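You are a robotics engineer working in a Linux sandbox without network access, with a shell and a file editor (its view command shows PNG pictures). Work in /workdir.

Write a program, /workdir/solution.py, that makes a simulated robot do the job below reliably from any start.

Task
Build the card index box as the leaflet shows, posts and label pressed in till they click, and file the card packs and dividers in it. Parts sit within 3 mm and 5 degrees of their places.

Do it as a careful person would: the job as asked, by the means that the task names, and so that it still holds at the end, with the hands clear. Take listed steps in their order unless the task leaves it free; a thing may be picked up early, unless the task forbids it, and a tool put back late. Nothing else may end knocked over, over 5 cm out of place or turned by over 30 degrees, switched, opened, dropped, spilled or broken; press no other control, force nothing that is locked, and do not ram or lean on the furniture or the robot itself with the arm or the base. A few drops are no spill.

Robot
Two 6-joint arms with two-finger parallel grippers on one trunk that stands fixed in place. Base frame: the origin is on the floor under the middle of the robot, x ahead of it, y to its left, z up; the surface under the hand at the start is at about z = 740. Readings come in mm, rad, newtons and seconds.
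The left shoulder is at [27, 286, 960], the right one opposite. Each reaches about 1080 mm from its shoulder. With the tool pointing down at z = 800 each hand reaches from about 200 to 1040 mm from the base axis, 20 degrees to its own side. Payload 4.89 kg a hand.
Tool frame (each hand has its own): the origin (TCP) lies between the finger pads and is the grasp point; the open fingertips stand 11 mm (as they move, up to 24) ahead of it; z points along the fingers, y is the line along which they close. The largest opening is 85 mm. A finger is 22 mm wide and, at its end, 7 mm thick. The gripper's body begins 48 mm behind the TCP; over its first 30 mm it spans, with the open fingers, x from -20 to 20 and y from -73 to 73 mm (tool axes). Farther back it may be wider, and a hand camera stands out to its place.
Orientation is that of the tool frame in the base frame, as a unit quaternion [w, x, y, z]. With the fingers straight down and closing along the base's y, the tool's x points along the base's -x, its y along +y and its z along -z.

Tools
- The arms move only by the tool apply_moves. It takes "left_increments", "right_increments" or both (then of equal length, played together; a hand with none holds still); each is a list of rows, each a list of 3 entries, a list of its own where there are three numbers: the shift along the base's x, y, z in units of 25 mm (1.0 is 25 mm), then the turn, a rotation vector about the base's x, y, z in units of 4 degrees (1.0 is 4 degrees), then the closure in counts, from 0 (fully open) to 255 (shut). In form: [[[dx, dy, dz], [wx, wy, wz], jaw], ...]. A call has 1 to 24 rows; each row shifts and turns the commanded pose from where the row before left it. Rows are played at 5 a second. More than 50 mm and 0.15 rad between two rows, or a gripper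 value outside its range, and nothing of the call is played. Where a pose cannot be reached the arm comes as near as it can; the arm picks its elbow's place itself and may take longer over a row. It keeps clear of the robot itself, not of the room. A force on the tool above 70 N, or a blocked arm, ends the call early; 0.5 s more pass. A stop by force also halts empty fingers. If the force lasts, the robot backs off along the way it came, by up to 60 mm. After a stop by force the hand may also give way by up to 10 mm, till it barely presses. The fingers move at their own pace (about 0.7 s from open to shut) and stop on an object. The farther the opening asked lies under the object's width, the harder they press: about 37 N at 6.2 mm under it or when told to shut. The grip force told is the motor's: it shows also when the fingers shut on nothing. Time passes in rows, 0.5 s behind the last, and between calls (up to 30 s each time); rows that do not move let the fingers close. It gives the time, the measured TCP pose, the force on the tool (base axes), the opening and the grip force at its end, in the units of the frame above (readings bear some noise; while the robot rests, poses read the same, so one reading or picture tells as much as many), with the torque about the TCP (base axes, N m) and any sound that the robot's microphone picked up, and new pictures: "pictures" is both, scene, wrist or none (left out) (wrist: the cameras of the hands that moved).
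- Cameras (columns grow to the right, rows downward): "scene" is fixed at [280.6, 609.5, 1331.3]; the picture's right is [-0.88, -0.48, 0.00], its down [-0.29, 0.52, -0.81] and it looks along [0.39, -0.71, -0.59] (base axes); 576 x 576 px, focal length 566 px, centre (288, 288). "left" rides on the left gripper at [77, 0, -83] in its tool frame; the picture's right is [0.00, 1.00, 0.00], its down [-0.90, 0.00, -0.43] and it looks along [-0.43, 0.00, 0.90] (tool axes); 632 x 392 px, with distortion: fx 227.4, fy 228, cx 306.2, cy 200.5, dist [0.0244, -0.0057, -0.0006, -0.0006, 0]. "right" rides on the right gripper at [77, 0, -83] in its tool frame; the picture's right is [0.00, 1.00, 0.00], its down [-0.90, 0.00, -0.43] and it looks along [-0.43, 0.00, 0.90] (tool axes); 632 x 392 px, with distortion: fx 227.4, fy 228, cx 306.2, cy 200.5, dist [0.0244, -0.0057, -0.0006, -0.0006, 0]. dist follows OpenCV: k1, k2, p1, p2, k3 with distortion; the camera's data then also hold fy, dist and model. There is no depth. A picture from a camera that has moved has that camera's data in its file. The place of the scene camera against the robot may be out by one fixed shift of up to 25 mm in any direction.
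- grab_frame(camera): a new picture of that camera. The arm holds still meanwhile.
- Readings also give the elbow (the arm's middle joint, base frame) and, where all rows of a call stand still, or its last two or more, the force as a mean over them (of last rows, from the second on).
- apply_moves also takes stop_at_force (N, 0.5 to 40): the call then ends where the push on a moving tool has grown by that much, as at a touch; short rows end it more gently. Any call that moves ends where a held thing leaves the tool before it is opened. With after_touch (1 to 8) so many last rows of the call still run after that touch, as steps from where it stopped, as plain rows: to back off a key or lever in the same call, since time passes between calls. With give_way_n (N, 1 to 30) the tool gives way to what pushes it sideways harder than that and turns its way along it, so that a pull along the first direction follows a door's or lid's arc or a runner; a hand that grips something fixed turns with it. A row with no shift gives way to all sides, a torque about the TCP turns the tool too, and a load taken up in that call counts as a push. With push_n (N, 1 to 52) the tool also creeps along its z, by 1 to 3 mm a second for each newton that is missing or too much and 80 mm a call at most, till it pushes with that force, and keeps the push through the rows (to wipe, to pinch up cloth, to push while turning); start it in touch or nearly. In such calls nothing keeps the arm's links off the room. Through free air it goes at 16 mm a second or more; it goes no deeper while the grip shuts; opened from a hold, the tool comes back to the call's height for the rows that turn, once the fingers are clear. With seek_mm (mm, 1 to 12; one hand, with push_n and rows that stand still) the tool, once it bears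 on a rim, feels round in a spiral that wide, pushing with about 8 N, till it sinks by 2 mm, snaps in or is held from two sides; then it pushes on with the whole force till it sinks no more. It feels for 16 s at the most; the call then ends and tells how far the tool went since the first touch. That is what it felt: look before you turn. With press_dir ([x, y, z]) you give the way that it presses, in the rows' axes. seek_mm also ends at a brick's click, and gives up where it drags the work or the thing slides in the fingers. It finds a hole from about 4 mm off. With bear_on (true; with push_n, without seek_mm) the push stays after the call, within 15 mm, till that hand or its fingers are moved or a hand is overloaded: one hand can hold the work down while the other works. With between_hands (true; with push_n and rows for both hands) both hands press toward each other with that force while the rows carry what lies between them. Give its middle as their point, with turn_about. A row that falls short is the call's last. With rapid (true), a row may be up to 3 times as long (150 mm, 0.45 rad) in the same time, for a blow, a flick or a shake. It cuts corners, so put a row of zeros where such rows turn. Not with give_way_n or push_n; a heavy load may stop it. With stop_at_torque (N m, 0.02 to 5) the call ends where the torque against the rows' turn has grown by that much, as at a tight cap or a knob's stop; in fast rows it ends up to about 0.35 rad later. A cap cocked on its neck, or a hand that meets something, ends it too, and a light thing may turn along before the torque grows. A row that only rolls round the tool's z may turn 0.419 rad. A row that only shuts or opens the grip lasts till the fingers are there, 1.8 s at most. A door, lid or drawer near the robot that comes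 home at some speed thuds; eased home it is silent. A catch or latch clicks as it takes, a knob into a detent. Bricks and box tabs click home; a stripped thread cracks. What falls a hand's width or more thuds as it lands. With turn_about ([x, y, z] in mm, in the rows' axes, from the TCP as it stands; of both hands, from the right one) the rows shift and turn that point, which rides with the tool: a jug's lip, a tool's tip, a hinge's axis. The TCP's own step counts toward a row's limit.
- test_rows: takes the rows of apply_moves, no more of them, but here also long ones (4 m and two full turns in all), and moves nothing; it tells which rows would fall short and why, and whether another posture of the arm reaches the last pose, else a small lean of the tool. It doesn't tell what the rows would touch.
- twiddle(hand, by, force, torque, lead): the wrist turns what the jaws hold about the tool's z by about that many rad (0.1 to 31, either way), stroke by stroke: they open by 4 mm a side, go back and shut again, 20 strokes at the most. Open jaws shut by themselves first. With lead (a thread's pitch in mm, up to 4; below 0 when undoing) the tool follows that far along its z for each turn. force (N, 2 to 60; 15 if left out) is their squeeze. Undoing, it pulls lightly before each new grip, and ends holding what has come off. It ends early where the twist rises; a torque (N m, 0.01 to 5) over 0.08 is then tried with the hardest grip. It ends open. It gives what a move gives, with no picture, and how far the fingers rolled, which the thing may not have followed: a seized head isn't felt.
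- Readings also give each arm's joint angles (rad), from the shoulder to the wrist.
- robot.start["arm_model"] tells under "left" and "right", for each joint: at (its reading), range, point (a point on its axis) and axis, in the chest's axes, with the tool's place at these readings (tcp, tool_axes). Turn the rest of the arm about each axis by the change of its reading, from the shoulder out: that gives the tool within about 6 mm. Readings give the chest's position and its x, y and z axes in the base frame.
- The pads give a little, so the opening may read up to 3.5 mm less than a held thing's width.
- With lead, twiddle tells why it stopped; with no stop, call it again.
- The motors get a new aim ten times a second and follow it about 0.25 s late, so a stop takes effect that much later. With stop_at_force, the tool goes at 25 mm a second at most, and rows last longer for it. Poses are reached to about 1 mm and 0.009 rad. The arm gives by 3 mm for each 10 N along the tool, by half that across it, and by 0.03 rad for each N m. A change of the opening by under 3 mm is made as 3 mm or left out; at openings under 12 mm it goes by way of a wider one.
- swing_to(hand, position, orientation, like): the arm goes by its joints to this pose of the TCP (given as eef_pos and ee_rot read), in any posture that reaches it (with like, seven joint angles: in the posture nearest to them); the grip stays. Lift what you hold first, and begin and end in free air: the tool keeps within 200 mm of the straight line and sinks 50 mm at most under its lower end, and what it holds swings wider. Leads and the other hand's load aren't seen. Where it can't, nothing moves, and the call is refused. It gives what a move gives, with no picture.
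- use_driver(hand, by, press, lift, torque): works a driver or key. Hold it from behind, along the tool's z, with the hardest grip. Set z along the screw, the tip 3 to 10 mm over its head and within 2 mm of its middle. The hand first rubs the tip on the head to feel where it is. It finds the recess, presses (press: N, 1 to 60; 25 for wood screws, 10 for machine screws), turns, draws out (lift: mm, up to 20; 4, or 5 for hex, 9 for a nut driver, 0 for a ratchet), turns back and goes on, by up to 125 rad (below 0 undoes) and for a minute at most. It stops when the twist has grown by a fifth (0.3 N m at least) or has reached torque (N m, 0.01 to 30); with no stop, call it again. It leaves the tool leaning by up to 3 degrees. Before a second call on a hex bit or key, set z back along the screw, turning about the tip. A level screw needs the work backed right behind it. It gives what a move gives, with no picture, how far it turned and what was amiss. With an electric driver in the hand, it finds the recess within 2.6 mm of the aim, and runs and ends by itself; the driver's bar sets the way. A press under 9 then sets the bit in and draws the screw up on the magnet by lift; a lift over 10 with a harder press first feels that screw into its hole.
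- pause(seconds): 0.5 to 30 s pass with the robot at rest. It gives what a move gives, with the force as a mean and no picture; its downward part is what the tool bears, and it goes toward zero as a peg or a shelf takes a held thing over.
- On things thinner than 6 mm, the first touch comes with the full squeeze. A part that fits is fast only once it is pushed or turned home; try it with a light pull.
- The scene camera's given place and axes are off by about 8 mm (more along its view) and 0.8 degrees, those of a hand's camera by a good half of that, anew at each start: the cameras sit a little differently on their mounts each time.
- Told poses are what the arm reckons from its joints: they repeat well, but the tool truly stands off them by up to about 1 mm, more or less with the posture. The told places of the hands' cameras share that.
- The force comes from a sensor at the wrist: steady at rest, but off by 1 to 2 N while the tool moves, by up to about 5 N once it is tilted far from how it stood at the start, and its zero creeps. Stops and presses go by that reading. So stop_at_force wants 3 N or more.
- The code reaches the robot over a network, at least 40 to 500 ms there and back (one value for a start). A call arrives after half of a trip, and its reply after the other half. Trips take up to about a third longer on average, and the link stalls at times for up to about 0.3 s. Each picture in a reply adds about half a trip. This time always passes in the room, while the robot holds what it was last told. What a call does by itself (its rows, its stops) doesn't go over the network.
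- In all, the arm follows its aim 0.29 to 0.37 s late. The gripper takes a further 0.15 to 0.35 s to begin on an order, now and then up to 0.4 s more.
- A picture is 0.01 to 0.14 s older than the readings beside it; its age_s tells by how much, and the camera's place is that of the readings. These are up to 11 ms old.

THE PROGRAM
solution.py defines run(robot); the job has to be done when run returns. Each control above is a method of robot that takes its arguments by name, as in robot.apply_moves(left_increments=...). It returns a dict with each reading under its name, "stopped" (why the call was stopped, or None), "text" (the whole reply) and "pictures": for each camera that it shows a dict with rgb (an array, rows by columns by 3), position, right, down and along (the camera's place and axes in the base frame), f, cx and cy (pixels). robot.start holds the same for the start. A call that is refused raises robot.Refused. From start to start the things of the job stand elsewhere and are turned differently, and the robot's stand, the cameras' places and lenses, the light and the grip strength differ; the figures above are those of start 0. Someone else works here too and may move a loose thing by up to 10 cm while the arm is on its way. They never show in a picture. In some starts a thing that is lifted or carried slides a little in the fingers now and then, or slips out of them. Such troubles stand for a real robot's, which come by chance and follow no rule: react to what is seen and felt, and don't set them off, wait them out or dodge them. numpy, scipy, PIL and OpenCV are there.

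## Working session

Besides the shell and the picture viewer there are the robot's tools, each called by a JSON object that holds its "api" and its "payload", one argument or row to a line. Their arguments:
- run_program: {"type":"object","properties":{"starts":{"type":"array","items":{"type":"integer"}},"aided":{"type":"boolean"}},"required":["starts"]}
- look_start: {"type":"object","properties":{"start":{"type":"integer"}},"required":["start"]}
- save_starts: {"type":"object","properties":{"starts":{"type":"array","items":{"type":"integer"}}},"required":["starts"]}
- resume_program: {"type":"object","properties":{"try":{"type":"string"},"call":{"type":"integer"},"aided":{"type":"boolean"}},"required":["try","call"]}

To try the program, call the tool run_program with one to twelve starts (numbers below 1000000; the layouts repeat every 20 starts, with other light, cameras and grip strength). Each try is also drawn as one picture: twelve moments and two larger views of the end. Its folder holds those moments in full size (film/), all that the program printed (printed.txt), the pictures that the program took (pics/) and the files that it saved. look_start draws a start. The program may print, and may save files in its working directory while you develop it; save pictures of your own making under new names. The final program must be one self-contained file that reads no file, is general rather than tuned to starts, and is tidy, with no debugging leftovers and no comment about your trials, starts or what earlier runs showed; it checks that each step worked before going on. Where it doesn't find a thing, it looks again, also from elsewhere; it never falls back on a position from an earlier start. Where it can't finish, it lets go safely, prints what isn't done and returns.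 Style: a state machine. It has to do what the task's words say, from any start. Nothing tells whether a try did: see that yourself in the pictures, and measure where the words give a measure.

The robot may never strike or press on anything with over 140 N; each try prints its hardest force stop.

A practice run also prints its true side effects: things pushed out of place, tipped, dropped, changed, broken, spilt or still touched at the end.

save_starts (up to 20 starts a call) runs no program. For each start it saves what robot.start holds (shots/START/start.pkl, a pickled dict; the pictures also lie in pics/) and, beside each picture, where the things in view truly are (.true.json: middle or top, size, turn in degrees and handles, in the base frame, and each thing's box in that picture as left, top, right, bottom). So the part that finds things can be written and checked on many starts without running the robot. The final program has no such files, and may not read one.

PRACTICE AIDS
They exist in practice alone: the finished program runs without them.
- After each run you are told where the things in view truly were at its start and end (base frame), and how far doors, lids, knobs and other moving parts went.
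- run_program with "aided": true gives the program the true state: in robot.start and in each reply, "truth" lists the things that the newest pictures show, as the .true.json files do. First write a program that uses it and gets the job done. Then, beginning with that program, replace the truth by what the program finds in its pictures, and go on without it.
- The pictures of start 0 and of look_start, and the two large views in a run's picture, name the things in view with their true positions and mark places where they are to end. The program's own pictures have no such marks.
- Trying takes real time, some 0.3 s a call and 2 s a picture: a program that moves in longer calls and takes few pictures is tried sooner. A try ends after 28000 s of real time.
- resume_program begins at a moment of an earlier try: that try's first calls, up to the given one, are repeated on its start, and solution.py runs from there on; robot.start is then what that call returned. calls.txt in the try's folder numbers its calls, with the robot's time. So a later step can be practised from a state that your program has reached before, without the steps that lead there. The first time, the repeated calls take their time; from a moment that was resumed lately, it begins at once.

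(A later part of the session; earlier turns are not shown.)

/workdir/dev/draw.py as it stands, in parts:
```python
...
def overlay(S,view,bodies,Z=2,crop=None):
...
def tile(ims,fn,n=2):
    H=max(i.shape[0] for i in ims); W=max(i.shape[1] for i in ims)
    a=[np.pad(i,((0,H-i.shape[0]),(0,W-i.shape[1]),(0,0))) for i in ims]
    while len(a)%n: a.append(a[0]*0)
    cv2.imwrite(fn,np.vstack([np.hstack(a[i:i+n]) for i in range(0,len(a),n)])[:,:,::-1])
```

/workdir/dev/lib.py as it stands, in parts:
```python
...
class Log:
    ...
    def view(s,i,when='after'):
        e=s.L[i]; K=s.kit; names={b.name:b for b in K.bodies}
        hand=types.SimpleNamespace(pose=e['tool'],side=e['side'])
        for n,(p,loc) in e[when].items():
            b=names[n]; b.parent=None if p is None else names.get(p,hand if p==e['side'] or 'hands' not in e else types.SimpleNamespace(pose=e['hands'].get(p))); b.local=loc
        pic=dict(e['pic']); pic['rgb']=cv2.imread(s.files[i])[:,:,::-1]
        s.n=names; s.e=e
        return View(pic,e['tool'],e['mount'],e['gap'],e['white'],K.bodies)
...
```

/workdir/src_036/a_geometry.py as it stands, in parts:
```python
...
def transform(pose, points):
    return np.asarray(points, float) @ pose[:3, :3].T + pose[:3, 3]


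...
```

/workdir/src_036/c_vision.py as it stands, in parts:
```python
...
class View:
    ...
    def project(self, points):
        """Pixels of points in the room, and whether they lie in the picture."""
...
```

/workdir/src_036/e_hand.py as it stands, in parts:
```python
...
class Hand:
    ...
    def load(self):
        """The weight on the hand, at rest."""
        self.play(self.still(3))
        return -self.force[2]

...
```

View /workdir/runs/040_start216/film.png

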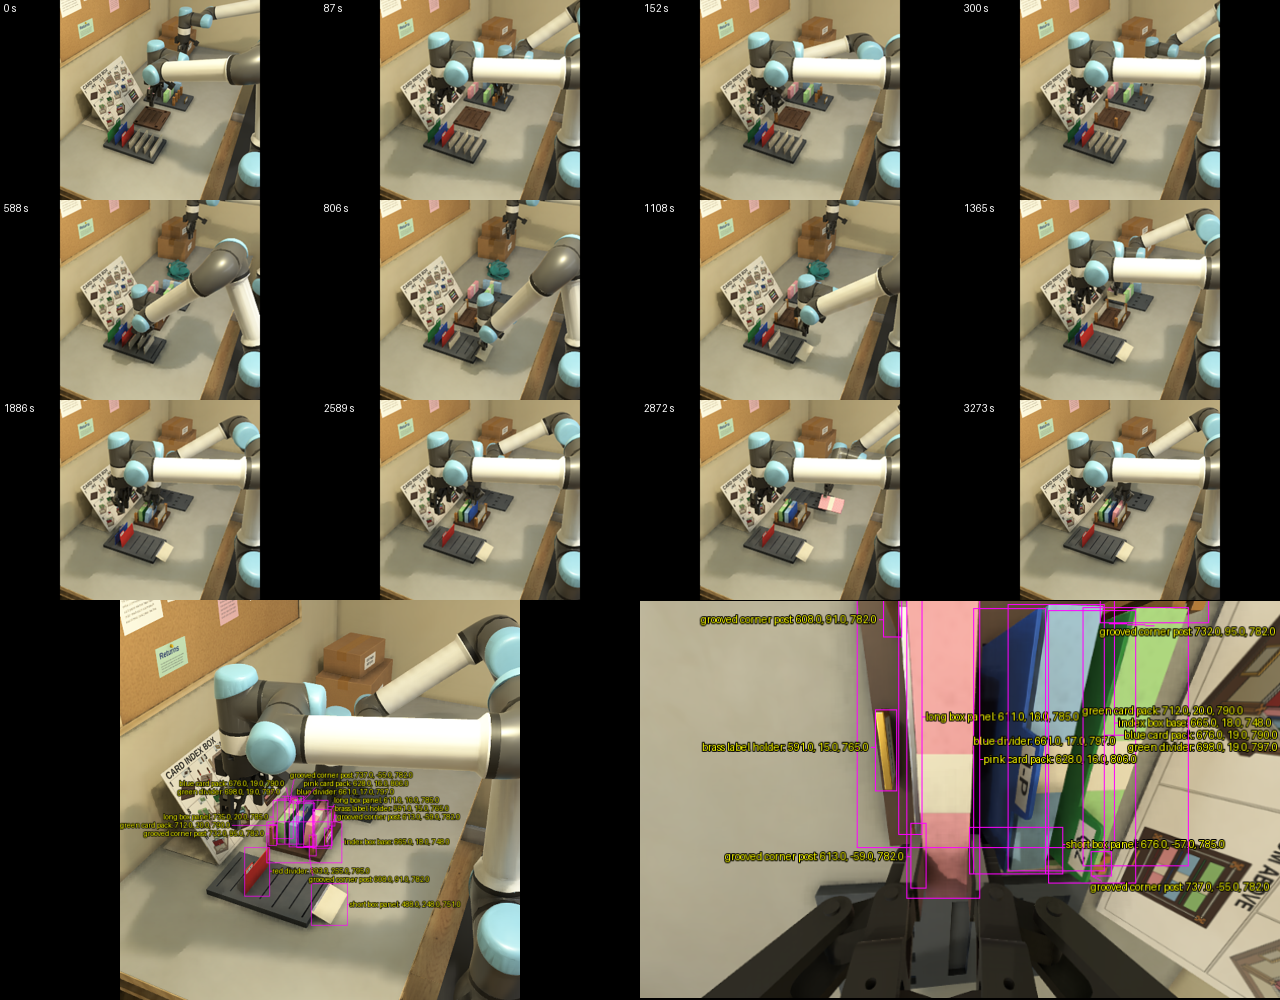

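```bash
cd /workdir; awk '/^DRAG left panel @299/,/^DRAG left panel @379/' runs/040_start216/trace.txt | grep -v '^      fit\|^    look' | cut -c1-230 | grep -A7 '^DRAG\|^PICK_UP left panel @315'
```

```text
DRAG left panel @299
   #300 t706 l 10  [611.7 243.9 889.8] e [ 0.18 -0.9  -0.2 ] F [-0.8 -0.5 -0.4] T [ 0.06 -0.08  0.03] gap 16.3 0.1  
   #301 t711 l 8 {'stop_at_force': 6} [611.4 244.4 799.4] e [-0.12 -0.4  -0.17] F [-0.7 -1.5  0. ] T [ 0.22 -0.08  0.03] gap 16.3 0.1  
   #302 t714 l 13 {'stop_at_force': 4} [611.6 244.4 784.7] e [ 0.08 -0.4  10.13] F [-1.2 -1.   0.7] T [ 0.14 -0.13  0.02] gap 16.3 0.1 stopped in row 10 (left hand): touch; the commanded pose now {'stopped in row 10 (left hand)': 
   #303 t719 l 24 {'push_n': 6, 'stop_at_force': 12} [516.9 244.6 784.7] e [65.3  0.2  0. ] F [ 2.1 -0.9  5. ] T [ 0.16 -0.09  0.02] gap 16.3 0.3  
   #304 t724 l 16 {'push_n': 6, 'stop_at_force': 12} [451.4 244.5 764.9] e [-65.5  -0.1 -19.8] F [-0.7 -1.   0. ] T [ 0.14 -0.08  0.01] gap 16.3 0.1  
LOST left panel @304
   #305 t726 r 5  [ 599.8 -418.8 1171. ] e [-0.2  1.2  1. ] F [-0.3  0.1 -0.5] T [-0.02 -0.02 -0.02] gap 85.2 0.1  
--
PICK_UP left panel @315
    plan w58 o70 d1 tip [44. -0. 29.] tilt 22 clr 0.4 91.8 at [490.34 200.6  773.36]
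   #316 t754 l 18  [443.2 201.  890.9] e [ 0.34 -0.21  0.9 ] F [-2.3 -1.1 -1.1] T [ 0.14 -0.35  0.11] gap 70.1 0.1  
   #317 t756 l 3  [443.1 201.  891.1] e [ 0.24 -0.21  1.1 ] F [-2.7 -1.  -1.1] T [ 0.14 -0.4   0.1 ] gap 70.1 0.1  
   #318 t761 l 10 {'stop_at_force': 6} [486.6 199.8 784.7] e [ 0.41 -0.85  1.15] F [-2.4 -0.7 -2. ] T [ 0.06 -0.38  0.1 ] gap 70.1 0.1  
   #319 t762 l 1  [486.4 199.8 784.7] e [ 0.21 -0.85  1.15] F [-2.5 -0.2 -2.2] T [ 0.01 -0.4   0.1 ] gap 70.1 0.1  
   #320 t763 l 1  [485.9 200.7 783.5] e [-0.09 -0.8   1.11] F [-2.4 -0.8 -2. ] T [ 0.1  -0.39  0.1 ] gap 70.1 0.1  
   #321 t766 l 9 {'stop_at_force': 4} [490.8 200.9 769.9] e [-1.25 -0.52  2.39] F [-2.9 -0.9 -0.6] T [ 0.07 -0.43  0.11] gap 70.1 0.0 stopped in row 9 (left hand): touch; the commanded pose now  {'stopped in row 9 (left hand)': "t
--
DRAG left panel @334
   #335 t802 l 10  [490.  245.2 889.9] e [-0.06 -0.18 -0.1 ] F [-0.7 -0.6  0.2] T [ 0.06 -0.1   0.04] gap 16.1 0.0  
   #336 t806 l 9 {'stop_at_force': 6} [489.9 245.3 793.1] e [-0.16 -0.08  0.1 ] F [-1.2 -0.7  0.9] T [ 0.1  -0.14  0.04] gap 16.1 0.1  
   #337 t809 l 13 {'stop_at_force': 4} [489.9 245.2 781.5] e [-0.16 -0.18 13.5 ] F [-0.7 -0.4  0.6] T [ 0.04 -0.08  0.03] gap 16.1 0.1 stopped in row 8 (left hand): touch; the commanded pose now  {'stopped in row 8 (left hand)': "
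   #338 t812 l 10 {'push_n': 6, 'stop_at_force': 12} [454.9 265.1 770.2] e [ -0.36  -0.1  -11.3 ] F [-0.9 -1.5 -0.1] T [ 0.21 -0.1   0.03] gap 16.1 0.0  
LOST left panel @338
   #339 t814 r 5  [ 599.5 -418.5 1170.4] e [-0.5  1.5  0.4] F [ 0.1 -0.3 -0.5] T [ 0.05  0.02 -0.02] gap 85.2 0.1  
   #340 t816 l 5  [454.9 264.9 820.1] e [-0.1 -0.4 -0.1] F [-1.  -0.7 -0.4] T [ 0.08 -0.11  0.03] gap 16.1 0.0  
--
DRAG left panel @349
   #350 t842 l 10  [487.3 247.2 889.8] e [ 0.33 -0.04 -0.2 ] F [-0.4 -0.7  0.2] T [ 0.09 -0.03  0.03] gap 15.6 0.1  
   #351 t846 l 9 {'stop_at_force': 6} [487.1 247.  791.4] e [ 0.13 -0.24  0.15] F [-0.9 -0.7  0.5] T [ 0.09 -0.1   0.04] gap 15.6 0.0  
   #352 t849 l 13 {'stop_at_force': 4} [487.3 247.1 780.8] e [ 0.33 -0.14 14.55] F [-1.1 -0.7  1.3] T [ 0.1  -0.12  0.03] gap 15.6 0.0 stopped in row 8 (left hand): touch; the commanded pose now  {'stopped in row 8 (left hand)': "
   #353 t851 l 8 {'push_n': 6, 'stop_at_force': 12} [458.4 255.3 770.3] e [  0.08   0.44 -10.5 ] F [-0.8 -0.9  0.9] T [ 0.12 -0.1   0.02] gap 15.6 0.1  
LOST left panel @353
   #354 t853 r 5  [ 599.3 -418.4 1170.7] e [-0.7  1.6  0.7] F [-0.2  0.3 -0.7] T [-0.03 -0.01 -0.02] gap 85.2 0.0  
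   #355 t855 l 5  [458.  255.2 820.4] e [-0.6 -0.2  0.1] F [-0.9 -0.9 -0.1] T [ 0.12 -0.1   0.02] gap 15.6 0.1  
--
DRAG left panel @364
   #365 t881 l 10  [486.8 248.2 890.7] e [0.1  0.95 0.7 ] F [-1.2 -0.3  0.5] T [ 0.04 -0.15  0.04] gap 16.3 0.1  
   #366 t886 l 9 {'stop_at_force': 6} [487.2 248.3 792.4] e [0.5  1.05 0.98] F [-1.1 -0.9  0.7] T [ 0.11 -0.13  0.03] gap 16.3 0.1  
   #367 t888 l 13 {'stop_at_force': 4} [487.5 248.4 780.8] e [ 0.8   1.15 14.38] F [-1.5 -0.1  1.6] T [ 0.01 -0.18  0.04] gap 16.3 0.2 stopped in row 8 (left hand): touch; the commanded pose now  {'stopped in row 8 (left hand)': "
   #368 t890 l 8 {'push_n': 6, 'stop_at_force': 12} [458.7 255.6 770.8] e [  0.18  -0.56 -10.  ] F [-0.9 -0.9  0.5] T [ 0.12 -0.11  0.03] gap 16.3 0.1  
LOST left panel @368
   #369 t892 r 5  [ 599.3 -418.4 1171.4] e [-0.7  1.6  1.4] F [-0.1  0.  -0.6] T [ 0.03  0.   -0.02] gap 85.2 0.0  
   #370 t894 l 5  [458.4 256.4 820.8] e [-0.4  0.4  0. ] F [-1.5 -0.9  0.3] T [ 0.1  -0.18  0.03] gap 16.3 0.2  
--
DRAG left panel @379
```

```bash
cd /workdir; awk '/^FIND blue divider/,0' runs/040_start216/trace.txt | grep -v '^      fit\|^    look' | cut -c1-230 | head -90
```

```text
FIND blue divider @765
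   #766 t1910 l 17  [688.9 219.6 899.5] e [ 0.01 -0.16  0.57] F [-0.2 -1.1  0.7] T [0.14 0.   0.02] gap 28.1 0.1  
   #767 t1911 l 1  [688.9 219.8 899.7] e [0.01 0.04 0.77] F [-0.3 -0.6  0.6] T [ 0.06 -0.02  0.03] gap 28.1 0.1  
    present blue divider find True 0.91 0.93
GRASP blue divider @767
   #768 t1913 l 3  [738.5 256.7 899.2] e [-0.07  0.96  0.49] F [-0.9 -0.3  0.2] T [ 0.04 -0.13  0.01] gap 28.1 0.1  
   #769 t1916 l 9 {'stop_at_force': 8} [738.8 256.4 854. ] e [0.23 0.66 0.29] F [-1.4 -1.1  0.5] T [ 0.16 -0.18  0.03] gap 28.1 0.0  
   #770 t1918 l 4  [738.8 256.4 854. ] e [0.23 0.66 0.29] F [-1.1 -0.6  0.6] T [ 0.04 -0.16  0.04] gap 1.9 34.4  
   #771 t1920 l 4  [738.6 256.6 874.4] e [0.03 0.86 0.69] F [-0.2 -1.1 -0.1] T [ 0.16 -0.01  0.01] gap 1.9 34.4  
   #772 t1921 l 5  [719.6 198.  983.7] e [-0.4   1.25 -0.15] F [-0.7 -1.  -0.1] T [ 0.15 -0.06  0.  ] gap 16.1 0.0  {'heard': 'thud'}
   #773 t1923 l 4  [719.6 198.  983.8] e [-0.4   1.25 -0.05] F [-0.5 -0.6  0.1] T [ 0.09 -0.05  0.  ] gap 16.1 0.1  
    dropped share 0.23
LOST blue divider @773
   #774 t1925 r 5  [ 600.2 -420.5 1170.3] e [ 0.2 -0.5  0.3] F [ 0.5  0.4 -0.7] T [-0.02  0.1  -0.01] gap 36.5 0.1  
   #775 t1927 l 5  [ 720.3  197.  1034. ] e [0.28 1.26 0.16] F [-0.4 -1.  -0.2] T [ 0.13 -0.03  0.  ] gap 16.1 0.1  
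   #776 t1928 r 2  [ 600.2 -420.7 1120.5] e [ 0.2 -0.7  0.5] F [0.5 0.6 0. ] T [-0.03  0.11  0.02] gap 36.5 0.0  
LOCATE blue divider @776
   #777 t1933 l 16  [780.7 200.4 958.6] e [0.87 0.44 0.11] F [ 0.4 -0.8  1. ] T [ 0.12  0.04 -0.02] gap 84.7 0.2  
   #778 t1934 l 1  [780.6 200.5 958.8] e [0.77 0.54 0.31] F [ 0.5 -0.8  1.3] T [0.12 0.04 0.  ] gap 84.7 0.1  
   #779 t1936 l 4  [701.  200.  966.8] e [-0.04  0.04 -0.03] F [-1.4 -0.6 -1.1] T [ 0.07 -0.19  0.03] gap 84.7 0.0  
   #780 t1937 l 1  [701.2 199.7 967.2] e [ 0.16 -0.26  0.37] F [-1.3 -0.5 -0.9] T [ 0.07 -0.18  0.04] gap 84.7 0.0  
   #781 t1939 l 4  [745.  116.5 948.9] e [-0.41 -0.86 -0.2 ] F [ 0.6 -0.5  0.8] T [0.01 0.09 0.03] gap 84.7 0.1  
   #782 t1940 l 1  [745.5 117.  949.1] e [ 0.09 -0.36  0.  ] F [ 0.3 -0.5  0.2] T [0.05 0.05 0.01] gap 84.7 0.0  
   #783 t1943 l 7  [746.3 282.9 949. ] e [0.81 0.53 0.78] F [-1.  -1.  -0.5] T [ 0.11 -0.14  0.07] gap 84.7 0.1  
   #784 t1944 l 1  [746.  282.8 949. ] e [0.51 0.43 0.78] F [-1.  -0.9 -0.1] T [ 0.11 -0.13  0.06] gap 84.7 0.0  
    located (array([710.45, 242.25, 793.34]), array([-0.01,  0.52, -0.85]), 'sup 0.79')
PICK_UP blue divider @784
    plan w2 o14 d4 tip [56.  0.  4.] tilt 49 clr 53.5 3.5 at [682.15 170.58 840.04]
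   #785 t1966 l 21  [651.9 120.5 889.7] e [ 0.18 -1.38 -0.3 ] F [-1.1  0.   0.2] T [-0.05 -0.07 -0.04] gap 13.9 0.0  
   #786 t1968 l 3  [651.8 120.6 889.7] e [ 0.08 -1.28 -0.3 ] F [-1.3  0.2  0.1] T [-0.05 -0.11 -0.07] gap 13.9 0.1  
   #787 t1971 l 6 {'stop_at_force': 6} [676.3 160.8 849. ] e [-0.25 -0.82 -0.23] F [-1.  -1.1 -0.2] T [ 0.1  -0.09  0.02] gap 13.9 0.0  
   #788 t1972 l 1  [676.3 160.7 849.2] e [-0.25 -0.92 -0.03] F [-1.  -0.9 -0.5] T [ 0.11 -0.11  0.01] gap 13.9 0.1  
   #789 t1974 l 8 {'stop_at_force': 4} [682.4 170.6 838.5] e [-0.46 -1.13 -0.36] F [-1.1 -0.1 -0.6] T [ 0.04 -0.12 -0.04] gap 13.9 0.1  
   #790 t1976 l 1  [682.4 170.6 838.4] e [-0.46 -1.13 -0.46] F [-1.3 -0.7 -0.6] T [ 0.1  -0.15 -0.01] gap 13.9 0.0  
   #791 t1978 l 4  [683.4 170.7 838.7] e [ 0.54 -1.03 -0.16] F [-1.8 -0.4 -0.5] T [ 0.05 -0.18 -0.09] gap 1.9 34.3  
   #792 t1980 l 7 {'stop_at_force': 10} [683.2 170.7 863.8] e [ 0.34 -1.03 -0.06] F [-1.7 -0.7 -1.9] T [ 0.21 -0.23 -0.09] gap 1.9 34.7  
   #793 t1982 l 3  [683.1 170.7 863.8] e [ 0.24 -1.03 -0.06] F [-1.5 -0.4 -1.4] T [ 0.12 -0.19 -0.08] gap 1.9 34.4  
SHOW blue divider @793
   #794 t1987 l 23  [440.4  74.2 949.1] e [ 0.4  -1.44  0.14] F [-2.3 -0.7 -1.3] T [-0.1  -0.11  0.35] gap 1.9 34.3  
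   #795 t1994 r 24  [ 388.7 -158.6  957.1] e [ 0.21 -1.41  0.32] F [-1.6 -1.2 -0.3] T [ 0.21 -0.01 -0.15] gap 85.2 0.2  
   #796 t1995 r 1  [ 388.9 -158.7  956.7] e [ 0.41 -1.51 -0.08] F [-1.6 -0.9 -0.3] T [ 0.19 -0.01 -0.16] gap 85.2 0.0  
   #797 t1996 r 2  [ 437.7 -156.8  957.3] e [-0.79  0.72  0.43] F [-1.8 -1.1 -1.2] T [ 0.32 -0.04 -0.22] gap 85.2 0.1  
   #798 t1997 r 1  [ 437.8 -157.   957.1] e [-0.69  0.52  0.23] F [-1.8 -0.9 -0.9] T [ 0.29 -0.03 -0.21] gap 85.2 0.1  
   #799 t1999 r 2  [ 488.8 -158.   956.9] e [ 0.31 -0.15 -0.06] F [-1.6 -0.8 -0.9] T [ 0.25 -0.02 -0.2 ] gap 85.2 0.0  
   #800 t2000 r 1  [ 488.3 -158.3  957.2] e [-0.19 -0.45  0.24] F [-1.7 -1.5 -1.2] T [ 0.32 -0.01 -0.2 ] gap 85.2 0.1  
    in hand True sup 0.87 [-0.98  1.53  1.24  0.16  0.25  0.36]
HAND_OVER blue divider @800
   #801 t2003 r 5  [ 438.3 -158.3  956.9] e [-0.6   0.78  0.49] F [-1.4 -1.  -1.2] T [ 0.33  0.   -0.16] gap 16.1 0.1  
   #802 t2006 r 7  [439.6 -88.8 931.7] e [-0.27  0.61  0.23] F [-1.4 -0.9 -1.2] T [ 0.3   0.   -0.18] gap 16.1 0.1  
   #803 t2008 r 9 {'stop_at_force': 5} [439.3 -64.5 922.9] e [-0.91  0.44  0.19] F [-1.6 -1.4 -1.2] T [ 0.34 -0.03 -0.16] gap 16.1 0.0  
   #804 t2010 r 4  [439.3 -64.5 923. ] e [-0.91  0.44  0.29] F [-1.7 -1.8 -1.2] T [ 0.36 -0.03 -0.18] gap 0.0 32.5  
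   #805 t2012 r 4  [438.9 -63.7 923. ] e [-1.31  1.24  0.29] F [-1.3 -1.8 -1. ] T [ 0.34 -0.01 -0.13] gap 12.0 0.0  
   #806 t2014 r 5  [ 438.4 -111.1  939.2] e [-1.16  0.91 -0.36] F [-1.4  0.  -1. ] T [ 0.24  0.03 -0.18] gap 12.0 0.0  
SHOW blue divider @806
   #807 t2015 l 1  [440.4  74.3 948.9] e [ 0.4  -1.34 -0.06] F [-1.9 -0.8 -1.3] T [-0.09 -0.1   0.31] gap 1.9 34.8  
   #808 t2021 r 24  [ 395.5 -152.3  975.6] e [ 6.31  6.17 19.88] F [-1.  -0.7 -1.3] T [ 0.32  0.   -0.13] gap 85.2 0.1  
   #809 t2023 r 4  [ 389.1 -158.4  956. ] e [-0.09  0.07  0.28] F [-1.5 -0.9 -0.9] T [ 0.26  0.   -0.17] gap 85.2 0.1  
   #810 t2024 r 1  [ 388.9 -158.4  956.1] e [-0.29  0.07  0.38] F [-1.7 -1.2 -0.9] T [ 0.29 -0.01 -0.2 ] gap 85.2 0.0  
   #811 t2026 r 2  [ 439.2 -158.   956.1] e [0.02 0.99 0.08] F [-1.7 -0.7 -1.3] T [ 0.3  -0.02 -0.23] gap 85.2 0.0  
   #812 t2026 r 1  [ 439.1 -158.2  956.2] e [-0.08  0.79  0.18] F [-2.2 -1.4 -1.3] T [ 0.34 -0.04 -0.28] gap 85.2 0.1  
   #813 t2028 r 2  [ 488.5 -159.3  956.4] e [-0.68  0.2   0.08] F [-2.  -1.1 -0.9] T [ 0.27 -0.02 -0.26] gap 85.2 0.2  
   #814 t2029 r 1  [ 488.6 -159.4  956.3] e [-0.58  0.1  -0.02] F [-2.1 -1.2 -0.7] T [ 0.26 -0.03 -0.27] gap 85.2 0.1  
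    in hand True sup 0.87 [ 0.01 -0.16 -0.24  0.02  0.03 -0.04]
HAND_OVER blue divider @814
   #815 t2032 r 5  [ 438.4 -158.5  956.3] e [-0.63  0.26  0.3 ] F [-1.2 -1.  -1.3] T [ 0.35  0.   -0.12] gap 16.1 0.0  
   #816 t2035 r 7  [439.3 -89.  931.6] e [-0.58  0.06  0.45] F [-1.4 -1.  -0.8] T [ 0.27  0.   -0.18] gap 16.1 0.1  
   #817 t2036 r 1  [440.  -88.7 930.5] e [-0.46  0.43 -0.2 ] F [-1.7 -1.3 -0.9] T [ 0.3  -0.02 -0.22] gap 16.1 0.0  
   #818 t2038 r 9 {'stop_at_force': 5} [440.1 -64.7 921.7] e [-0.66 -0.06 -0.27] F [-1.6 -1.7 -1.2] T [ 0.35 -0.02 -0.18] gap 16.1 0.1  
   #819 t2041 r 4  [440.  -64.7 921.7] e [-0.76 -0.06 -0.27] F [-1.4 -1.5 -1. ] T [ 0.32 -0.01 -0.15] gap 0.0 32.8  
   #820 t2043 r 4  [440.  -64.7 921.7] e [-0.76 -0.06 -0.27] F [-1.5 -1.6 -0.9] T [ 0.31 -0.02 -0.17] gap 12.0 0.1  
   #821 t2045 r 5  [ 439.3 -111.5  938.6] e [-0.88  0.23 -0.16] F [-1.8 -0.7 -1.8] T [ 0.38  0.   -0.23] gap 12.0 0.1  
SHOW blue divider @821
   #822 t2046 l 1  [440.4  74.3 948.9] e [ 0.4  -1.34 -0.06] F [-2.9 -0.8 -0.8] T [-0.04 -0.15  0.43] gap 1.9 33.9  
   #823 t2052 r 24  [ 393.8 -153.   975.3] e [ 4.76  5.25 19.56] F [-1.4  0.1 -1.1] T [ 0.24 -0.03 -0.17] gap 85.2 0.1  
   #824 t2053 r 4  [ 387.1 -158.5  955.8] e [-1.94 -0.25  0.06] F [-1.6 -0.9 -1. ] T [ 0.3   0.02 -0.19] gap 85.2 0.2  
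   #825 t2054 r 1  [ 387.  -158.5  955.9] e [-2.04 -0.25  0.16] F [-1.6 -1.1 -0.6] T [ 0.25  0.02 -0.19] gap 85.2 0.0  
   #826 t2056 r 2  [ 439.1 -158.   956.2] e [0.07 0.76 0.2 ] F [-2.  -0.8 -1.8] T [ 0.38 -0.03 -0.25] gap 85.2 0.0  
   #827 t2057 r 1  [ 438.9 -158.1  956.2] e [-0.13  0.66  0.2 ] F [-1.7 -1.2 -1.6] T [ 0.37 -0.03 -0.22] gap 85.2 0.0  
   #828 t2058 r 2  [ 488.7 -158.5  956.4] e [-0.33  0.78  0.14] F [-1.4 -0.9 -1.3] T [ 0.34  0.01 -0.19] gap 85.2 0.0  
   #829 t2060 r 1  [ 488.5 -158.8  956.3] e [-0.53  0.48  0.04] F [-1.4 -1.1 -1.4] T [ 0.34  0.   -0.18] gap 85.2 0.0  
    in hand True sup 0.87 [-0.03  0.2   0.18  0.03  0.09 -0.05]
HAND_OVER blue divider @829
   #830 t2063 r 5  [ 438.2 -158.9  955.6] e [-1.02  0.06 -0.05] F [-1.3 -1.1 -0.5] T [ 0.26  0.02 -0.17] gap 16.3 0.0  
   #831 t2065 r 7  [439.1 -89.2 931.5] e [-0.95  0.03  0.6 ] F [-1.5 -1.5 -0.8] T [ 0.31  0.01 -0.2 ] gap 16.3 0.1  
   #832 t2066 r 1  [440.3 -88.9 930.5] e [-0.7   0.35  0.2 ] F [-1.8 -1.4 -1.3] T [ 0.35 -0.02 -0.24] gap 16.3 0.0  
   #833 t2069 r 9 {'stop_at_force': 5} [439.9 -65.  921.7] e [-1.39 -0.25  0.09] F [-2.2 -1.7 -1.1] T [ 0.34 -0.05 -0.27] gap 16.3 0.1  
   #834 t2071 r 4  [439.9 -65.  921.7] e [-1.39 -0.25  0.09] F [-2.  -1.7 -1. ] T [ 0.32 -0.04 -0.25] gap 0.0 32.9  
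   #835 t2073 r 4  [439.9 -65.  921.7] e [-1.39 -0.25  0.09] F [-2.2 -1.5 -1.4] T [ 0.37 -0.06 -0.28] gap 12.0 0.0  
   #836 t2075 r 5  [ 439.7 -111.9  938.1] e [-1.03 -0.03 -0.23] F [-2.2 -1.2 -1.1] T [ 0.31 -0.03 -0.3 ] gap 12.0 0.1  
SHOW blue divider @836
```

```bash
cd /workdir; awk '/^FIND pink pack/,0' runs/040_start216/trace.txt | grep -v '^    look' | cut -c1-230 | grep -v 'fit .*rack' | head -130
```

```text
FIND pink pack @1070
   #1071 t2620 r 13  [ 717.  -180.   879.2] e [-0.53  0.16  0.34] F [ 0.2 -0.3  0. ] T [0.11 0.06 0.  ] gap 36.0 0.1  
   #1072 t2621 r 1  [ 717.2 -180.2  878.7] e [-0.33 -0.04 -0.16] F [0.4 0.  0. ] T [0.04 0.12 0.  ] gap 36.0 0.1  
      fit pink pack 1 sup 0.96 [-0.13  0.04  0.    0.11 -0.   -0.14]
    present pink pack find True 0.96 0.71
GRASP pink pack @1072
   #1073 t2623 r 4  [ 769.7 -256.6  878.9] e [-0.09 -0.22  0.05] F [ 0.1  0.5 -0.4] T [-0.01  0.05 -0.03] gap 36.0 0.1  
   #1074 t2626 r 9 {'stop_at_force': 8} [ 769.3 -256.4  833. ] e [-0.49 -0.02 -0.85] F [ 0.3 -0.1 -0.5] T [0.07 0.07 0.01] gap 36.0 0.1  
   #1075 t2628 r 4  [ 769.4 -256.4  833.2] e [-0.39 -0.02 -0.65] F [ 0.6  0.4 -0.5] T [0.01 0.09 0.02] gap 22.1 39.7  
   #1076 t2630 r 4  [ 769.2 -256.7  853.7] e [-0.59 -0.32 -0.15] F [-0.1  0.9 -2.4] T [-0.11  0.05 -0.02] gap 22.1 40.0  
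   #1077 t2632 r 5  [ 730.2 -196.9  957.6] e [-0.99 -0.12 -0.53] F [ 0.4 -0.4 -0.4] T [0.12 0.09 0.  ] gap 36.5 0.0  {'heard': 'thud'}
   #1078 t2634 r 4  [ 730.2 -197.   957.5] e [-0.99 -0.22 -0.63] F [ 0.6 -0.5 -0.6] T [ 0.14  0.11 -0.01] gap 36.5 0.0  
    dropped share 0.26
LOST pink pack @1078
   #1079 t2636 l 5  [ 600.7  420.9 1171.1] e [0.7 0.9 1.1] F [-0.5 -1.1  0.2] T [ 0.16 -0.06  0.  ] gap 85.2 0.0  
   #1080 t2638 r 5  [ 729. -197. 1008.] e [-0.73 -0.21 -0.1 ] F [ 0.3 -0.3 -1.2] T [ 0.1   0.06 -0.03] gap 36.5 0.1  
   #1081 t2639 l 2  [ 601.1  421.  1121.2] e [1.1 1.  1.2] F [-0.9 -0.4  0.3] T [ 0.05 -0.11  0.01] gap 85.2 0.1  
LOCATE pink pack @1081
   #1082 t2644 r 16  [ 789.2 -157.2  954.7] e [-0.9   0.41 -0.55] F [ 0.3 -0.3 -0.5] T [ 0.14  0.08 -0.03] gap 85.2 0.0  
   #1083 t2645 r 1  [ 789.2 -157.3  954.7] e [-0.9   0.31 -0.55] F [ 0.5 -0.4 -0.8] T [ 0.15  0.11 -0.04] gap 85.2 0.1  
   #1084 t2647 r 4  [ 712.8 -158.   961.7] e [ 0.08 -0.39 -1.12] F [ 0.8 -0.1 -0.6] T [0.07 0.15 0.  ] gap 85.2 0.0  
   #1085 t2648 r 1  [ 712.7 -157.9  962. ] e [-0.02 -0.29 -0.82] F [ 0.7 -0.1 -0.9] T [0.08 0.13 0.  ] gap 85.2 0.1  
   #1086 t2651 r 4  [ 755.3 -237.8  943.7] e [-1.1   0.67 -0.48] F [-0.3  0.2 -0.7] T [ 0.1   0.01 -0.04] gap 85.2 0.0  
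   #1087 t2653 r 1  [ 755.9 -238.6  944.1] e [-0.5  -0.13 -0.08] F [-0.6  0.7 -1.1] T [ 0.07 -0.02 -0.05] gap 85.2 0.0  
   #1088 t2655 r 7  [755.9 -76.3 947.6] e [-0.31 -0.03  1.19] F [ 1.3 -0.7 -1. ] T [ 0.09  0.2  -0.13] gap 85.2 0.0  
   #1089 t2656 r 1  [755.8 -76.3 947.1] e [-0.41 -0.03  0.69] F [ 1.  -1.2 -1.5] T [ 0.11  0.15 -0.1 ] gap 85.2 0.1  
      fit base 8 sup 0.85 [ 0.46 -0.26 -0.06  0.   -0.    0.05]
      fit base 8 sup 0.85 [ 0.46 -0.26 -0.06  0.   -0.    0.04]
    located (array([ 729.52, -162.3 ,  791.79]), array([ 0., -0.,  1.]), 'sup 0.97')
PICK_UP pink pack @1089
    plan USE o34 d12 tip [42.  0. 64.] tilt 0 clr 65.3 61.0 at [ 730.13 -204.3   841.72]
   #1090 t2670 r 18  [ 730.2 -204.4  890.7] e [ 0.07 -0.1  -1.02] F [ 0.   0.1 -0.3] T [ 0.05  0.04 -0.01] gap 34.3 0.0  
   #1091 t2672 r 3  [ 730.2 -204.3  891. ] e [ 0.07 -0.   -0.72] F [ 0.   0.2 -0.3] T [ 0.03  0.04 -0.02] gap 34.3 0.1  
   #1092 t2674 r 3 {'stop_at_force': 6} [ 730.5 -204.7  863. ] e [ 0.37 -0.4  -0.72] F [ 0.3  0.2 -0.4] T [ 0.04  0.08 -0.02] gap 34.3 0.1  
   #1093 t2675 r 1  [ 730.6 -204.7  863. ] e [ 0.47 -0.4  -0.72] F [ 0.4  0.2 -0.6] T [ 0.04  0.09 -0.02] gap 34.3 0.1  
   #1094 t2676 r 1  [ 729.1 -204.   864. ] e [-0.57 -0.11 -0.44] F [ 0.7  0.4 -1.1] T [ 0.02  0.16 -0.03] gap 34.3 0.0  
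   #1095 t2677 r 1  [ 730.6 -204.5  864. ] e [-0.1  -0.31 -0.17] F [ 0.3  0.1 -0.8] T [ 0.03  0.1  -0.03] gap 34.3 0.1  
   #1096 t2681 r 13 {'stop_at_force': 4} [ 731.  -204.6  838.7] e [ 0.3  -0.41 -0.62] F [ 0.1  0.2 -0.5] T [ 0.02  0.04 -0.03] gap 34.3 0.0  
   #1097 t2682 r 1  [ 731.  -204.6  838.6] e [ 0.3  -0.41 -0.87] F [ 0.4  0.1 -0.6] T [ 0.05  0.11 -0.03] gap 34.3 0.1  
   #1098 t2684 r 4  [ 731.  -204.6  838.7] e [ 0.3  -0.41 -0.77] F [ 0.2 -0.2 -0.4] T [ 0.05  0.06 -0.02] gap 22.1 40.6  
   #1099 t2686 r 7 {'stop_at_force': 10} [ 730.8 -204.4  864.6] e [ 0.1  -0.21  0.13] F [ 0.1  0.1 -3.1] T [-0.01  0.06 -0.03] gap 22.1 40.0  
   #1100 t2688 r 3  [ 730.7 -204.4  864.5] e [-0.   -0.21  0.03] F [-0.1 -0.2 -3.1] T [ 0.03  0.04 -0.03] gap 22.1 40.5  
CARRY pink pack @1100
   #1101 t2691 r 10  [620.2 -25.9 955.7] e [-0.    0.17 -0.11] F [ 0.  -0.1 -2.3] T [-0.01  0.03 -0.01] gap 22.1 40.2  
   #1102 t2692 r 1  [620.1 -25.7 955.5] e [-0.1   0.37 -0.31] F [ 0.4  0.  -2.1] T [-0.02  0.09  0.  ] gap 22.1 40.5  
      fit pink pack 1 sup 0.92 [-0.28  0.06  0.02  0.    0.03 -0.02]
      fit base 8 sup 0.78 [-0.48 -1.15 -0.06  0.   -0.   -0.21]
      fit base 8 sup 0.79 [-0.48 -1.15 -0.06  0.   -0.   -0.21]
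GAUGE pink pack @1102
   #1103 t2697 r 10 {'stop_at_force': 5} [624.9 -25.9 856.4] e [ 0.31 -0.38 -0.42] F [-0.2 -0.4 -1.7] T [ 0.05  0.02 -0.01] gap 22.1 40.5  
   #1104 t2698 r 2  [625.8 -25.8 852.8] e [ 0.63 -0.57 -0.4 ] F [ 0.   0.  -1.8] T [-0.01  0.05 -0.01] gap 22.1 40.6  
    at [ 0.19 -6.17 15.32  6.25  0.09  0.08]
   #1105 t2704 r 22 {'stop_at_force': 4} [627.4 -25.5 840.9] e [ 0.56 -0.34  2.93] F [0.3 0.5 0.1] T [-0.06  0.08 -0.01] gap 22.1 40.6 stopped in row 21 (right hand): touch; the commanded pose no {'stopped in row 21 (right hand)':
    at [-0.05 -4.32  3.42  6.41  0.09  0.08]
ALIGN pink pack @1105
   #1106 t2705 r 2  [630.5 -25.5 849.6] e [-0.46 -0.19  0.1 ] F [-0.1 -0.1 -2.6] T [ 0.01  0.04 -0.02] gap 22.1 40.2  
   #1107 t2706 r 1  [630.5 -25.5 849.8] e [-0.46 -0.19  0.3 ] F [-0.1  0.2 -2.9] T [-0.03  0.04 -0.01] gap 22.1 40.1  
      fit pink pack 1 sup 0.87 [-0.32  0.06  0.04  0.    0.06 -0.02]
      fit base 8 sup 0.49 [-0.56  0.57 -0.11  0.   -0.   -0.01]
      fit base 8 sup 0.50 [-0.55  0.58 -0.11  0.   -0.   -0.02]
    at [-0.51 -1.28 12.22  6.33  0.1  -0.01]
   #1108 t2708 r 1  [630.4 -25.5 856.4] e [ 0.66 -0.5  -0.03] F [ 0.4  0.  -2.2] T [-0.01  0.1  -0.02] gap 22.1 40.3  
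   #1109 t2712 r 18  [ 708.4   -3.3 1044.8] e [ 0.25 -0.54 -0.45] F [ 0.  -0.2 -3.3] T [ 0.12 -0.01 -0.04] gap 22.1 40.4  
   #1110 t2713 r 1  [ 708.4   -3.3 1044.7] e [ 0.25 -0.54 -0.55] F [-0.1 -0.2 -3. ] T [ 0.12 -0.02 -0.04] gap 22.1 40.1  
      fit base 13 sup 0.24 [-8.88 -2.13 -2.17  0.32 -0.25  0.74]
      fit base 13 sup 0.27 [-8.88  4.69  6.03  0.25  0.79  0.53]
      fit base 13 sup 0.26 [ 15.23  -8.27 -14.07  -0.8   -0.43  -0.34]
      fit base 13 sup 0.36 [ 7.75 14.16  1.04 -0.68 -1.66  1.5 ]
      fit base 13 sup 0.19 [-7.76 -4.84 -8.35 -0.88 -1.16  2.85]
      fit base 13 sup 0.19 [ 8.9   2.37 -1.65 -0.08 -0.74 -0.14]
      fit base 13 sup 0.20 [12.93 -3.36 -5.41  0.05 -0.81  2.  ]
      fit base 13 sup 0.19 [ -8.75  -8.61 -14.59  -0.21   0.61   0.1 ]
   #1111 t2719 r 7  [ 755.2  -25.6 1045.6] e [0.24 0.02 0.35] F [ 0.5  0.2 -2.8] T [ 0.06  0.06 -0.02] gap 22.1 40.5  
   #1112 t2720 r 1  [ 755.2  -25.5 1045.8] e [0.24 0.12 0.55] F [ 0.7  0.  -2.6] T [ 0.07  0.08 -0.03] gap 22.1 40.0  
      fit base 13 sup 0.25 [-6.47 -5.35  2.88 -0.07 -0.03 -0.29]
      fit base 13 sup 0.32 [-11.64   0.19   7.09   0.67  -0.59  -0.22]
      fit base 13 sup 0.30 [ 9.44  0.07 -5.08 -0.32 -1.03 -1.53]
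      fit base 13 sup 0.38 [10.64 12.    1.84 -0.85 -0.94  0.32]
      fit base 13 sup 0.19 [ -9.71 -10.53  -7.67   0.35   0.68  -1.3 ]
      fit base 13 sup 0.30 [ 4.66  0.11  6.05 -0.   -2.14 -0.85]
      fit base 13 sup 0.25 [ 8.27  1.85 -5.14  0.29  0.94 -0.67]
      fit base 13 sup 0.34 [ -4.33   4.05 -10.44   0.33   0.97  -0.8 ]
   #1113 t2725 r 6  [ 617.2   -2.8 1043.9] e [-0.95 -0.04 -1.35] F [ 0.3 -0.2 -2.8] T [ 0.11  0.02 -0.03] gap 22.1 40.1  
   #1114 t2726 r 1  [ 617.1   -2.6 1044.1] e [-1.05  0.16 -1.15] F [ 0.2  0.1 -2.5] T [ 0.08  0.01 -0.03] gap 22.1 40.4  
      fit base 13 sup 0.22 [-14.3    9.53  -9.17  -1.46  -0.19   1.45]
      fit base 13 sup 0.23 [ 5.66  6.09 -6.09 -0.1   0.09 -0.59]
      fit base 13 sup 0.20 [ 10.62 -14.    -6.78   1.04  -0.34   0.17]
      fit base 13 sup 0.33 [11.78 16.56  3.96  0.92  0.66 -0.45]
      fit base 13 sup 0.22 [ 2.06 11.72 10.33  0.51 -0.73  3.68]
      fit base 13 sup 0.28 [ 9.72 -6.06 -9.58 -0.08  1.35  0.93]
      fit base 13 sup 0.24 [-9.43  2.99 -5.07  0.33 -0.05  1.91]
      fit base 13 sup 0.28 [-9.47  4.4   1.35 -0.27  0.81  0.65]
   #1115 t2732 r 7  [ 674.   101.  1045.6] e [-0.16  0.39  0.35] F [ 0.3  0.4 -3.2] T [ 0.04  0.06 -0.02] gap 22.1 40.1  
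   #1116 t2733 r 1  [ 674.1  100.9 1045.5] e [-0.06  0.29  0.25] F [ 0.3  0.3 -3.1] T [ 0.05  0.04 -0.02] gap 22.1 40.9  
      fit base 13 sup 0.27 [-12.29  -1.31  -4.69  -1.1    0.05   0.32]
      fit base 13 sup 0.19 [  7.47  11.79 -10.7   -0.    -0.1    1.19]
      fit base 13 sup 0.25 [10.04 -4.1   3.66 -0.1  -0.84  1.08]
      fit base 13 sup 0.22 [ -5.31 -10.29  -3.79  -0.15  -0.31   0.15]
      fit base 13 sup 0.22 [-14.78   3.99  -7.41  -0.35   0.14  -0.5 ]
      fit base 13 sup 0.30 [-7.    1.24 -9.57 -0.24  2.67  2.86]
      fit base 13 sup 0.29 [ 22.94  -7.21 -17.16   0.17  -0.55   1.1 ]
      fit base 13 sup 0.30 [ 3.82 -3.91  2.68 -0.03 -1.4   0.9 ]
   #1117 t2738 r 8  [ 707.7 -133.9 1044.9] e [-0.45 -1.14 -0.35] F [ 0.1  0.1 -3. ] T [ 0.08  0.01 -0.02] gap 22.1 40.1  
   #1118 t2740 r 1  [ 707.7 -133.6 1045. ] e [-0.45 -0.84 -0.25] F [ 0.4  0.3 -2.8] T [ 0.04  0.03 -0.02] gap 22.1 40.5  
      fit base 13 sup 0.45 [ 4.17  4.41 -6.45 -0.28 -0.1   1.59]
      fit base 13 sup 0.39 [ 7.42  3.27  1.88  0.32 -0.51  0.88]
      fit base 13 sup 0.33 [-2.87  3.49  0.04 -0.85 -0.12  2.86]
      fit base 13 sup 0.32 [-15.11  12.71  12.5    0.13  -0.86  -2.82]
      fit base 13 sup 0.35 [ 1.33 10.74 -4.67 -0.21 -1.03 -1.28]
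      fit base 13 sup 0.47 [ 10.21 -13.28  -7.9   -0.15   1.57   1.78]
      fit base 13 sup 0.35 [ 5.99 -5.02 -2.11 -0.5  -0.89  4.73]
      fit base 13 sup 0.79 [ -7.83 -10.51  -0.81   0.11  -0.2    1.98]
  -> off seat [150.09   3.1  218.43  -8.68   9.33  87.55]
CARRY pink pack @1118
   #1119 t2747 r 16  [619.6 -27.3 954.5] e [-0.41 -0.95 -1.36] F [ 0.5  0.  -2.1] T [ 0.01  0.13 -0.02] gap 22.1 40.4  
   #1120 t2748 r 1  [619.6 -27.3 954.6] e [-0.41 -0.95 -1.26] F [ 0.5  0.  -1.9] T [ 0.01  0.14 -0.02] gap 22.1 40.5  
      fit pink pack 1 sup 0.93 [-0.29  0.04  0.01  0.    0.02 -0.01]
      fit base 8 sup 0.77 [-0.41 -0.73 -0.05  0.   -0.   -0.07]
      fit base 8 sup 0.77 [-0.42 -0.73 -0.05  0.   -0.   -0.07]
GAUGE pink pack @1120
   #1121 t2754 r 10 {'stop_at_force': 5} [624.6 -26.  856.9] e [-0.35 -0.27  0.07] F [ 0.2 -0.6 -1.3] T [0.06 0.09 0.  ] gap 22.1 40.0  
   #1122 t2755 r 2  [625.6 -25.8 852.8] e [-0.19 -0.27  0.07] F [-0.2  0.  -1.9] T [-0.01  0.03  0.  ] gap 22.1 40.0  
    at [-0.   -6.32 15.3   6.57  0.08  0.18]
   #1123 t2760 r 22 {'stop_at_force': 4} [627.1 -25.4 841.2] e [-0.44  0.05  3.66] F [ 0.3  0.1 -0.6] T [0.09 0.04 0.02] gap 22.1 40.2 stopped in row 22 (right hand): touch; the commanded pose no {'stopped in row 22 (right hand)':
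    at [-0.35 -4.81  3.7   6.57  0.08  0.18]
ALIGN pink pack @1123
   #1124 t2761 r 2  [630.8 -25.7 849.6] e [-0.52 -0.18  0.1 ] F [-0.4 -0.2 -2. ] T [ 0.02  0.   -0.02] gap 22.1 40.4  
   #1125 t2762 r 1  [630.5 -26.  848.8] e [-0.82 -0.48 -0.7 ] F [-0.4 -0.5 -2.2] T [ 0.06  0.02 -0.02] gap 22.1 40.4  
      fit pink pack 1 sup 0.88 [-0.32  0.04  0.04  0.    0.06 -0.01]
      fit base 8 sup 0.49 [-0.08 -0.03 -0.13  0.01 -0.    0.17]
```

```bash
cd /workdir/dev; cat lib.py show.py; python3 - <<'E'
import pickle
L=pickle.load(open('/workdir/runs/040_start216/log.pkl','rb'))
for i,e in enumerate(L):
    if e['part'] in('green divider','blue divider') and e['state'] in ('locate','show'): print(i,e['call'],e['part'],e['state'],end=' | ')
E
```

```text
import sys,pickle,time,types,glob,numpy as np
sys.path.insert(0,'/workdir/dev'); from draw import *
np.set_printoptions(precision=2,suppress=True,linewidth=200)
S=types.ModuleType('S'); sys.modules['S']=S
exec(compile(''.join(open(f).read() for f in sorted(glob.glob('/workdir/src/[a-y]_*.py'))),'S','exec'),S.__dict__)
globals().update({k:v for k,v in S.__dict__.items() if k[0]!='_'})
def tool(r,h):
    q=r[h+'_ee_rot']; T=shift(*r[h+'_eef_pos']); T[:3,:3]=Rotation.from_quat([*q[1:],q[0]]).as_matrix(); return T
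def mount(r,h):
    p=r['pictures'][h]; T=shift(*p['position']); T[:3,:3]=Rotation.from_matrix(np.array([p['right'],p['down'],p['along']]).T).as_matrix(); return inverse(tool(r,h))@T
class Log:
    def __init__(s,run):
        s.run=run if run.startswith('/') else '/workdir/runs/'+run; s.L=pickle.load(open(s.run+'/log.pkl','rb')); s.kit=Kit()
        s.files=[f for f in sorted(glob.glob(s.run+'/pics/*.png'),key=lambda f:int(f.split('/')[-1].split('_')[0])) if not f.split('/')[-1].startswith('000_')]
    def view(s,i,when='after'):
        e=s.L[i]; K=s.kit; names={b.name:b for b in K.bodies}
        hand=types.SimpleNamespace(pose=e['tool'],side=e['side'])
        for n,(p,loc) in e[when].items():
            b=names[n]; b.parent=None if p is None else names.get(p,hand if p==e['side'] or 'hands' not in e else types.SimpleNamespace(pose=e['hands'].get(p))); b.local=loc
        pic=dict(e['pic']); pic['rgb']=cv2.imread(s.files[i])[:,:,::-1]
        s.n=names; s.e=e
        return View(pic,e['tool'],e['mount'],e['gap'],e['white'],K.bodies)
    def show(s,i,Z=2,crop=None,when='after',only=None):
        v=s.view(i,when); im=overlay(S,v,[b for b in s.kit.bodies if only is None or any(o in b.name for o in only)],Z,crop)
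        im=np.ascontiguousarray(im); cv2.putText(im,'%d %s'%(i,s.e['part']),(5,20),0,.7,(255,255,0),2); return im
def restore(run,call,state=None):
    E=[e for e in pickle.load(open('/workdir/runs/%s/states.pkl'%run,'rb')) if e[0]==call and state in (None,e[1])][-1]; d=E[2]
    K=Kit(); H={}
    for s in ('left','right'):
        h=Hand.__new__(Hand); vars(h).update(d['hands'][s]); h.kit=K; H[s]=h
    names={b.name:b for b in K.bodies}; names.update(H)
    for k,(p,loc) in d['kit'].items(): names[k].parent,names[k].local=names.get(p),loc
    for k,v in d['parts'].items(): names[k].done,names[k].last_seen=v
    K.back=d['back']; a=H[d['hand']]; b=H['left' if a.side=='right' else 'right']
    return K,a,b,names[d['part']],d
def why(K,a,b,part,n=6):
    rows=[]
    for grips in ways_to_hold(part):
        grips=[q for q in grips if (part.pose@q.tool)[2,2]<-math.cos(STEEPEST)]
        if not grips: continue
        T=part.pose@np.array([q.tool for q in grips]); B=hand_boxes(grips[0].width,grips[0].opening)
        own=clearance(T,B,[(part.pose,x) for x in part.shape.boxes]); fl=clearance(T,B,floors(K))
        names=['leaflet']+[o.name for o in K.parts if o.known and o is not part for _ in o.shape.boxes]
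        th=np.array([clearance(T,B,[o]) for o in things(K,part)])
        for i,q in enumerate(grips):
            if own[i]>0: rows.append((min(fl[i],th[:,i].min()),fl[i],th[:,i].min(),names[th[:,i].argmin()],q))
    rows.sort(key=lambda r:-r[0]); k=0
    for r in rows:
        q=r[4]; re=a.reaches(part.pose@q.tool); m=meeting(a,b,part,q) is not None
        if k<n or (m and re): print('   fl %.1f th %.1f %s'%r[1:4],'w%d o%d d%d'%(q.width,q.opening,q.depth),np.round(transform(q.tool,[0,0,fingertip_reach(q.width)])),q.tool[:3,2],'roll %.0f'%(a.roll(part.pose@q.tool)/DEG),'reach',re,'meet',m)
        k+=1
        if m and re and k>n: break
from lib import *
# show.py run i,j,k [Z] [x0,y0,x1,y1]
g=Log(sys.argv[1]); Z=int(sys.argv[3]) if len(sys.argv)>3 else 2
crop=[int(a) for a in sys.argv[4].split(',')] if len(sys.argv)>4 else None
ims=[g.show(int(i),Z,crop) for i in sys.argv[2].split(',')]
tile(ims,'/workdir/pics/a.png',max(1,min(len(ims),2000//ims[0].shape[1])))
99 627 green divider locate | 100 629 green divider locate | 101 631 green divider locate | 102 633 green divider locate | 103 643 green divider locate | 104 645 green divider locate | 105 647 green divider locate | 106 649 green divider locate | 107 651 green divider locate | 108 653 green divider locate | 109 655 green divider locate | 110 657 green divider locate | 111 669 green divider show | 112 671 green divider show | 113 673 green divider show | 135 778 blue divider locate | 136 780 blue divider locate | 137 782 blue divider locate | 138 784 blue divider locate | 139 796 blue divider show | 140 798 blue divider show | 141 800 blue divider show | 142 810 blue divider show | 143 812 blue divider show | 144 814 blue divider show | 145 825 blue divider show | 146 827 blue divider show | 147 829 blue divider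 show | 148 840 blue divider show | 149 842 blue divider show | 150 844 blue divider show | 151 855 blue divider show | 152 857 blue divider show | 153 859 blue divider show | 154 869 blue divider show | 155 871 blue divider show | 156 873 blue divider show | 157 885 blue divider show | 158 887 blue divider show | 159 889 blue divider show | 160 900 blue divider show | 161 902 blue divider show | 162 904 blue divider show | 163 917 blue divider show | 164 919 blue divider show | 165 921 blue divider show | 166 932 blue divider show | 167 934 blue divider show | 168 936 blue divider show | 169 948 blue divider show | 170 950 blue divider show | 171 952 blue divider show | 172 965 blue divider show | 173 967 blue divider show | 174 969 blue divider show | 175 979 blue divider show | 176 981 blue divider show | 177 983 blue divider show | 178 992 blue divider locate | 179 994 blue divider locate | 180 996 blue divider locate | 181 998 blue divider locate | 182 1000 blue divider locate | 183 1002 blue divider locate | 184 1004 blue divider locate | 185 1006 blue divider locate | 186 1019 blue divider locate | 187 1021 blue divider locate | 188 1023 blue divider locate | 189 1025 blue divider locate | 190 1038 blue divider show | 191 1040 blue divider show | 192 1042 blue divider show | 
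```

```bash
cd /workdir/dev; python3 - <<'E'
from lib import *
g=Log('040_start216')
ims=[]
for last,idx in ((138,(135,136,137,138)),(102,(99,100,101,102))):
    g.view(last); name=g.e['part']; loc=g.n[name].local
    for i in idx:
        v=g.view(i); g.n[name].parent=None; g.n[name].local=loc
        px=v.project(transform(loc,[[0,0,45]]))[0][0].astype(int)
        x0=int(np.clip(px[0]-110,0,632-220)); y0=int(np.clip(px[1]-110,0,392-220))
        ims.append(np.ascontiguousarray(overlay(S,v,[g.n[name]],2,[x0,y0,x0+220,y0+220])))
tile(ims,'/workdir/pics/a.png',4)
E
```

```text
(no output)
```

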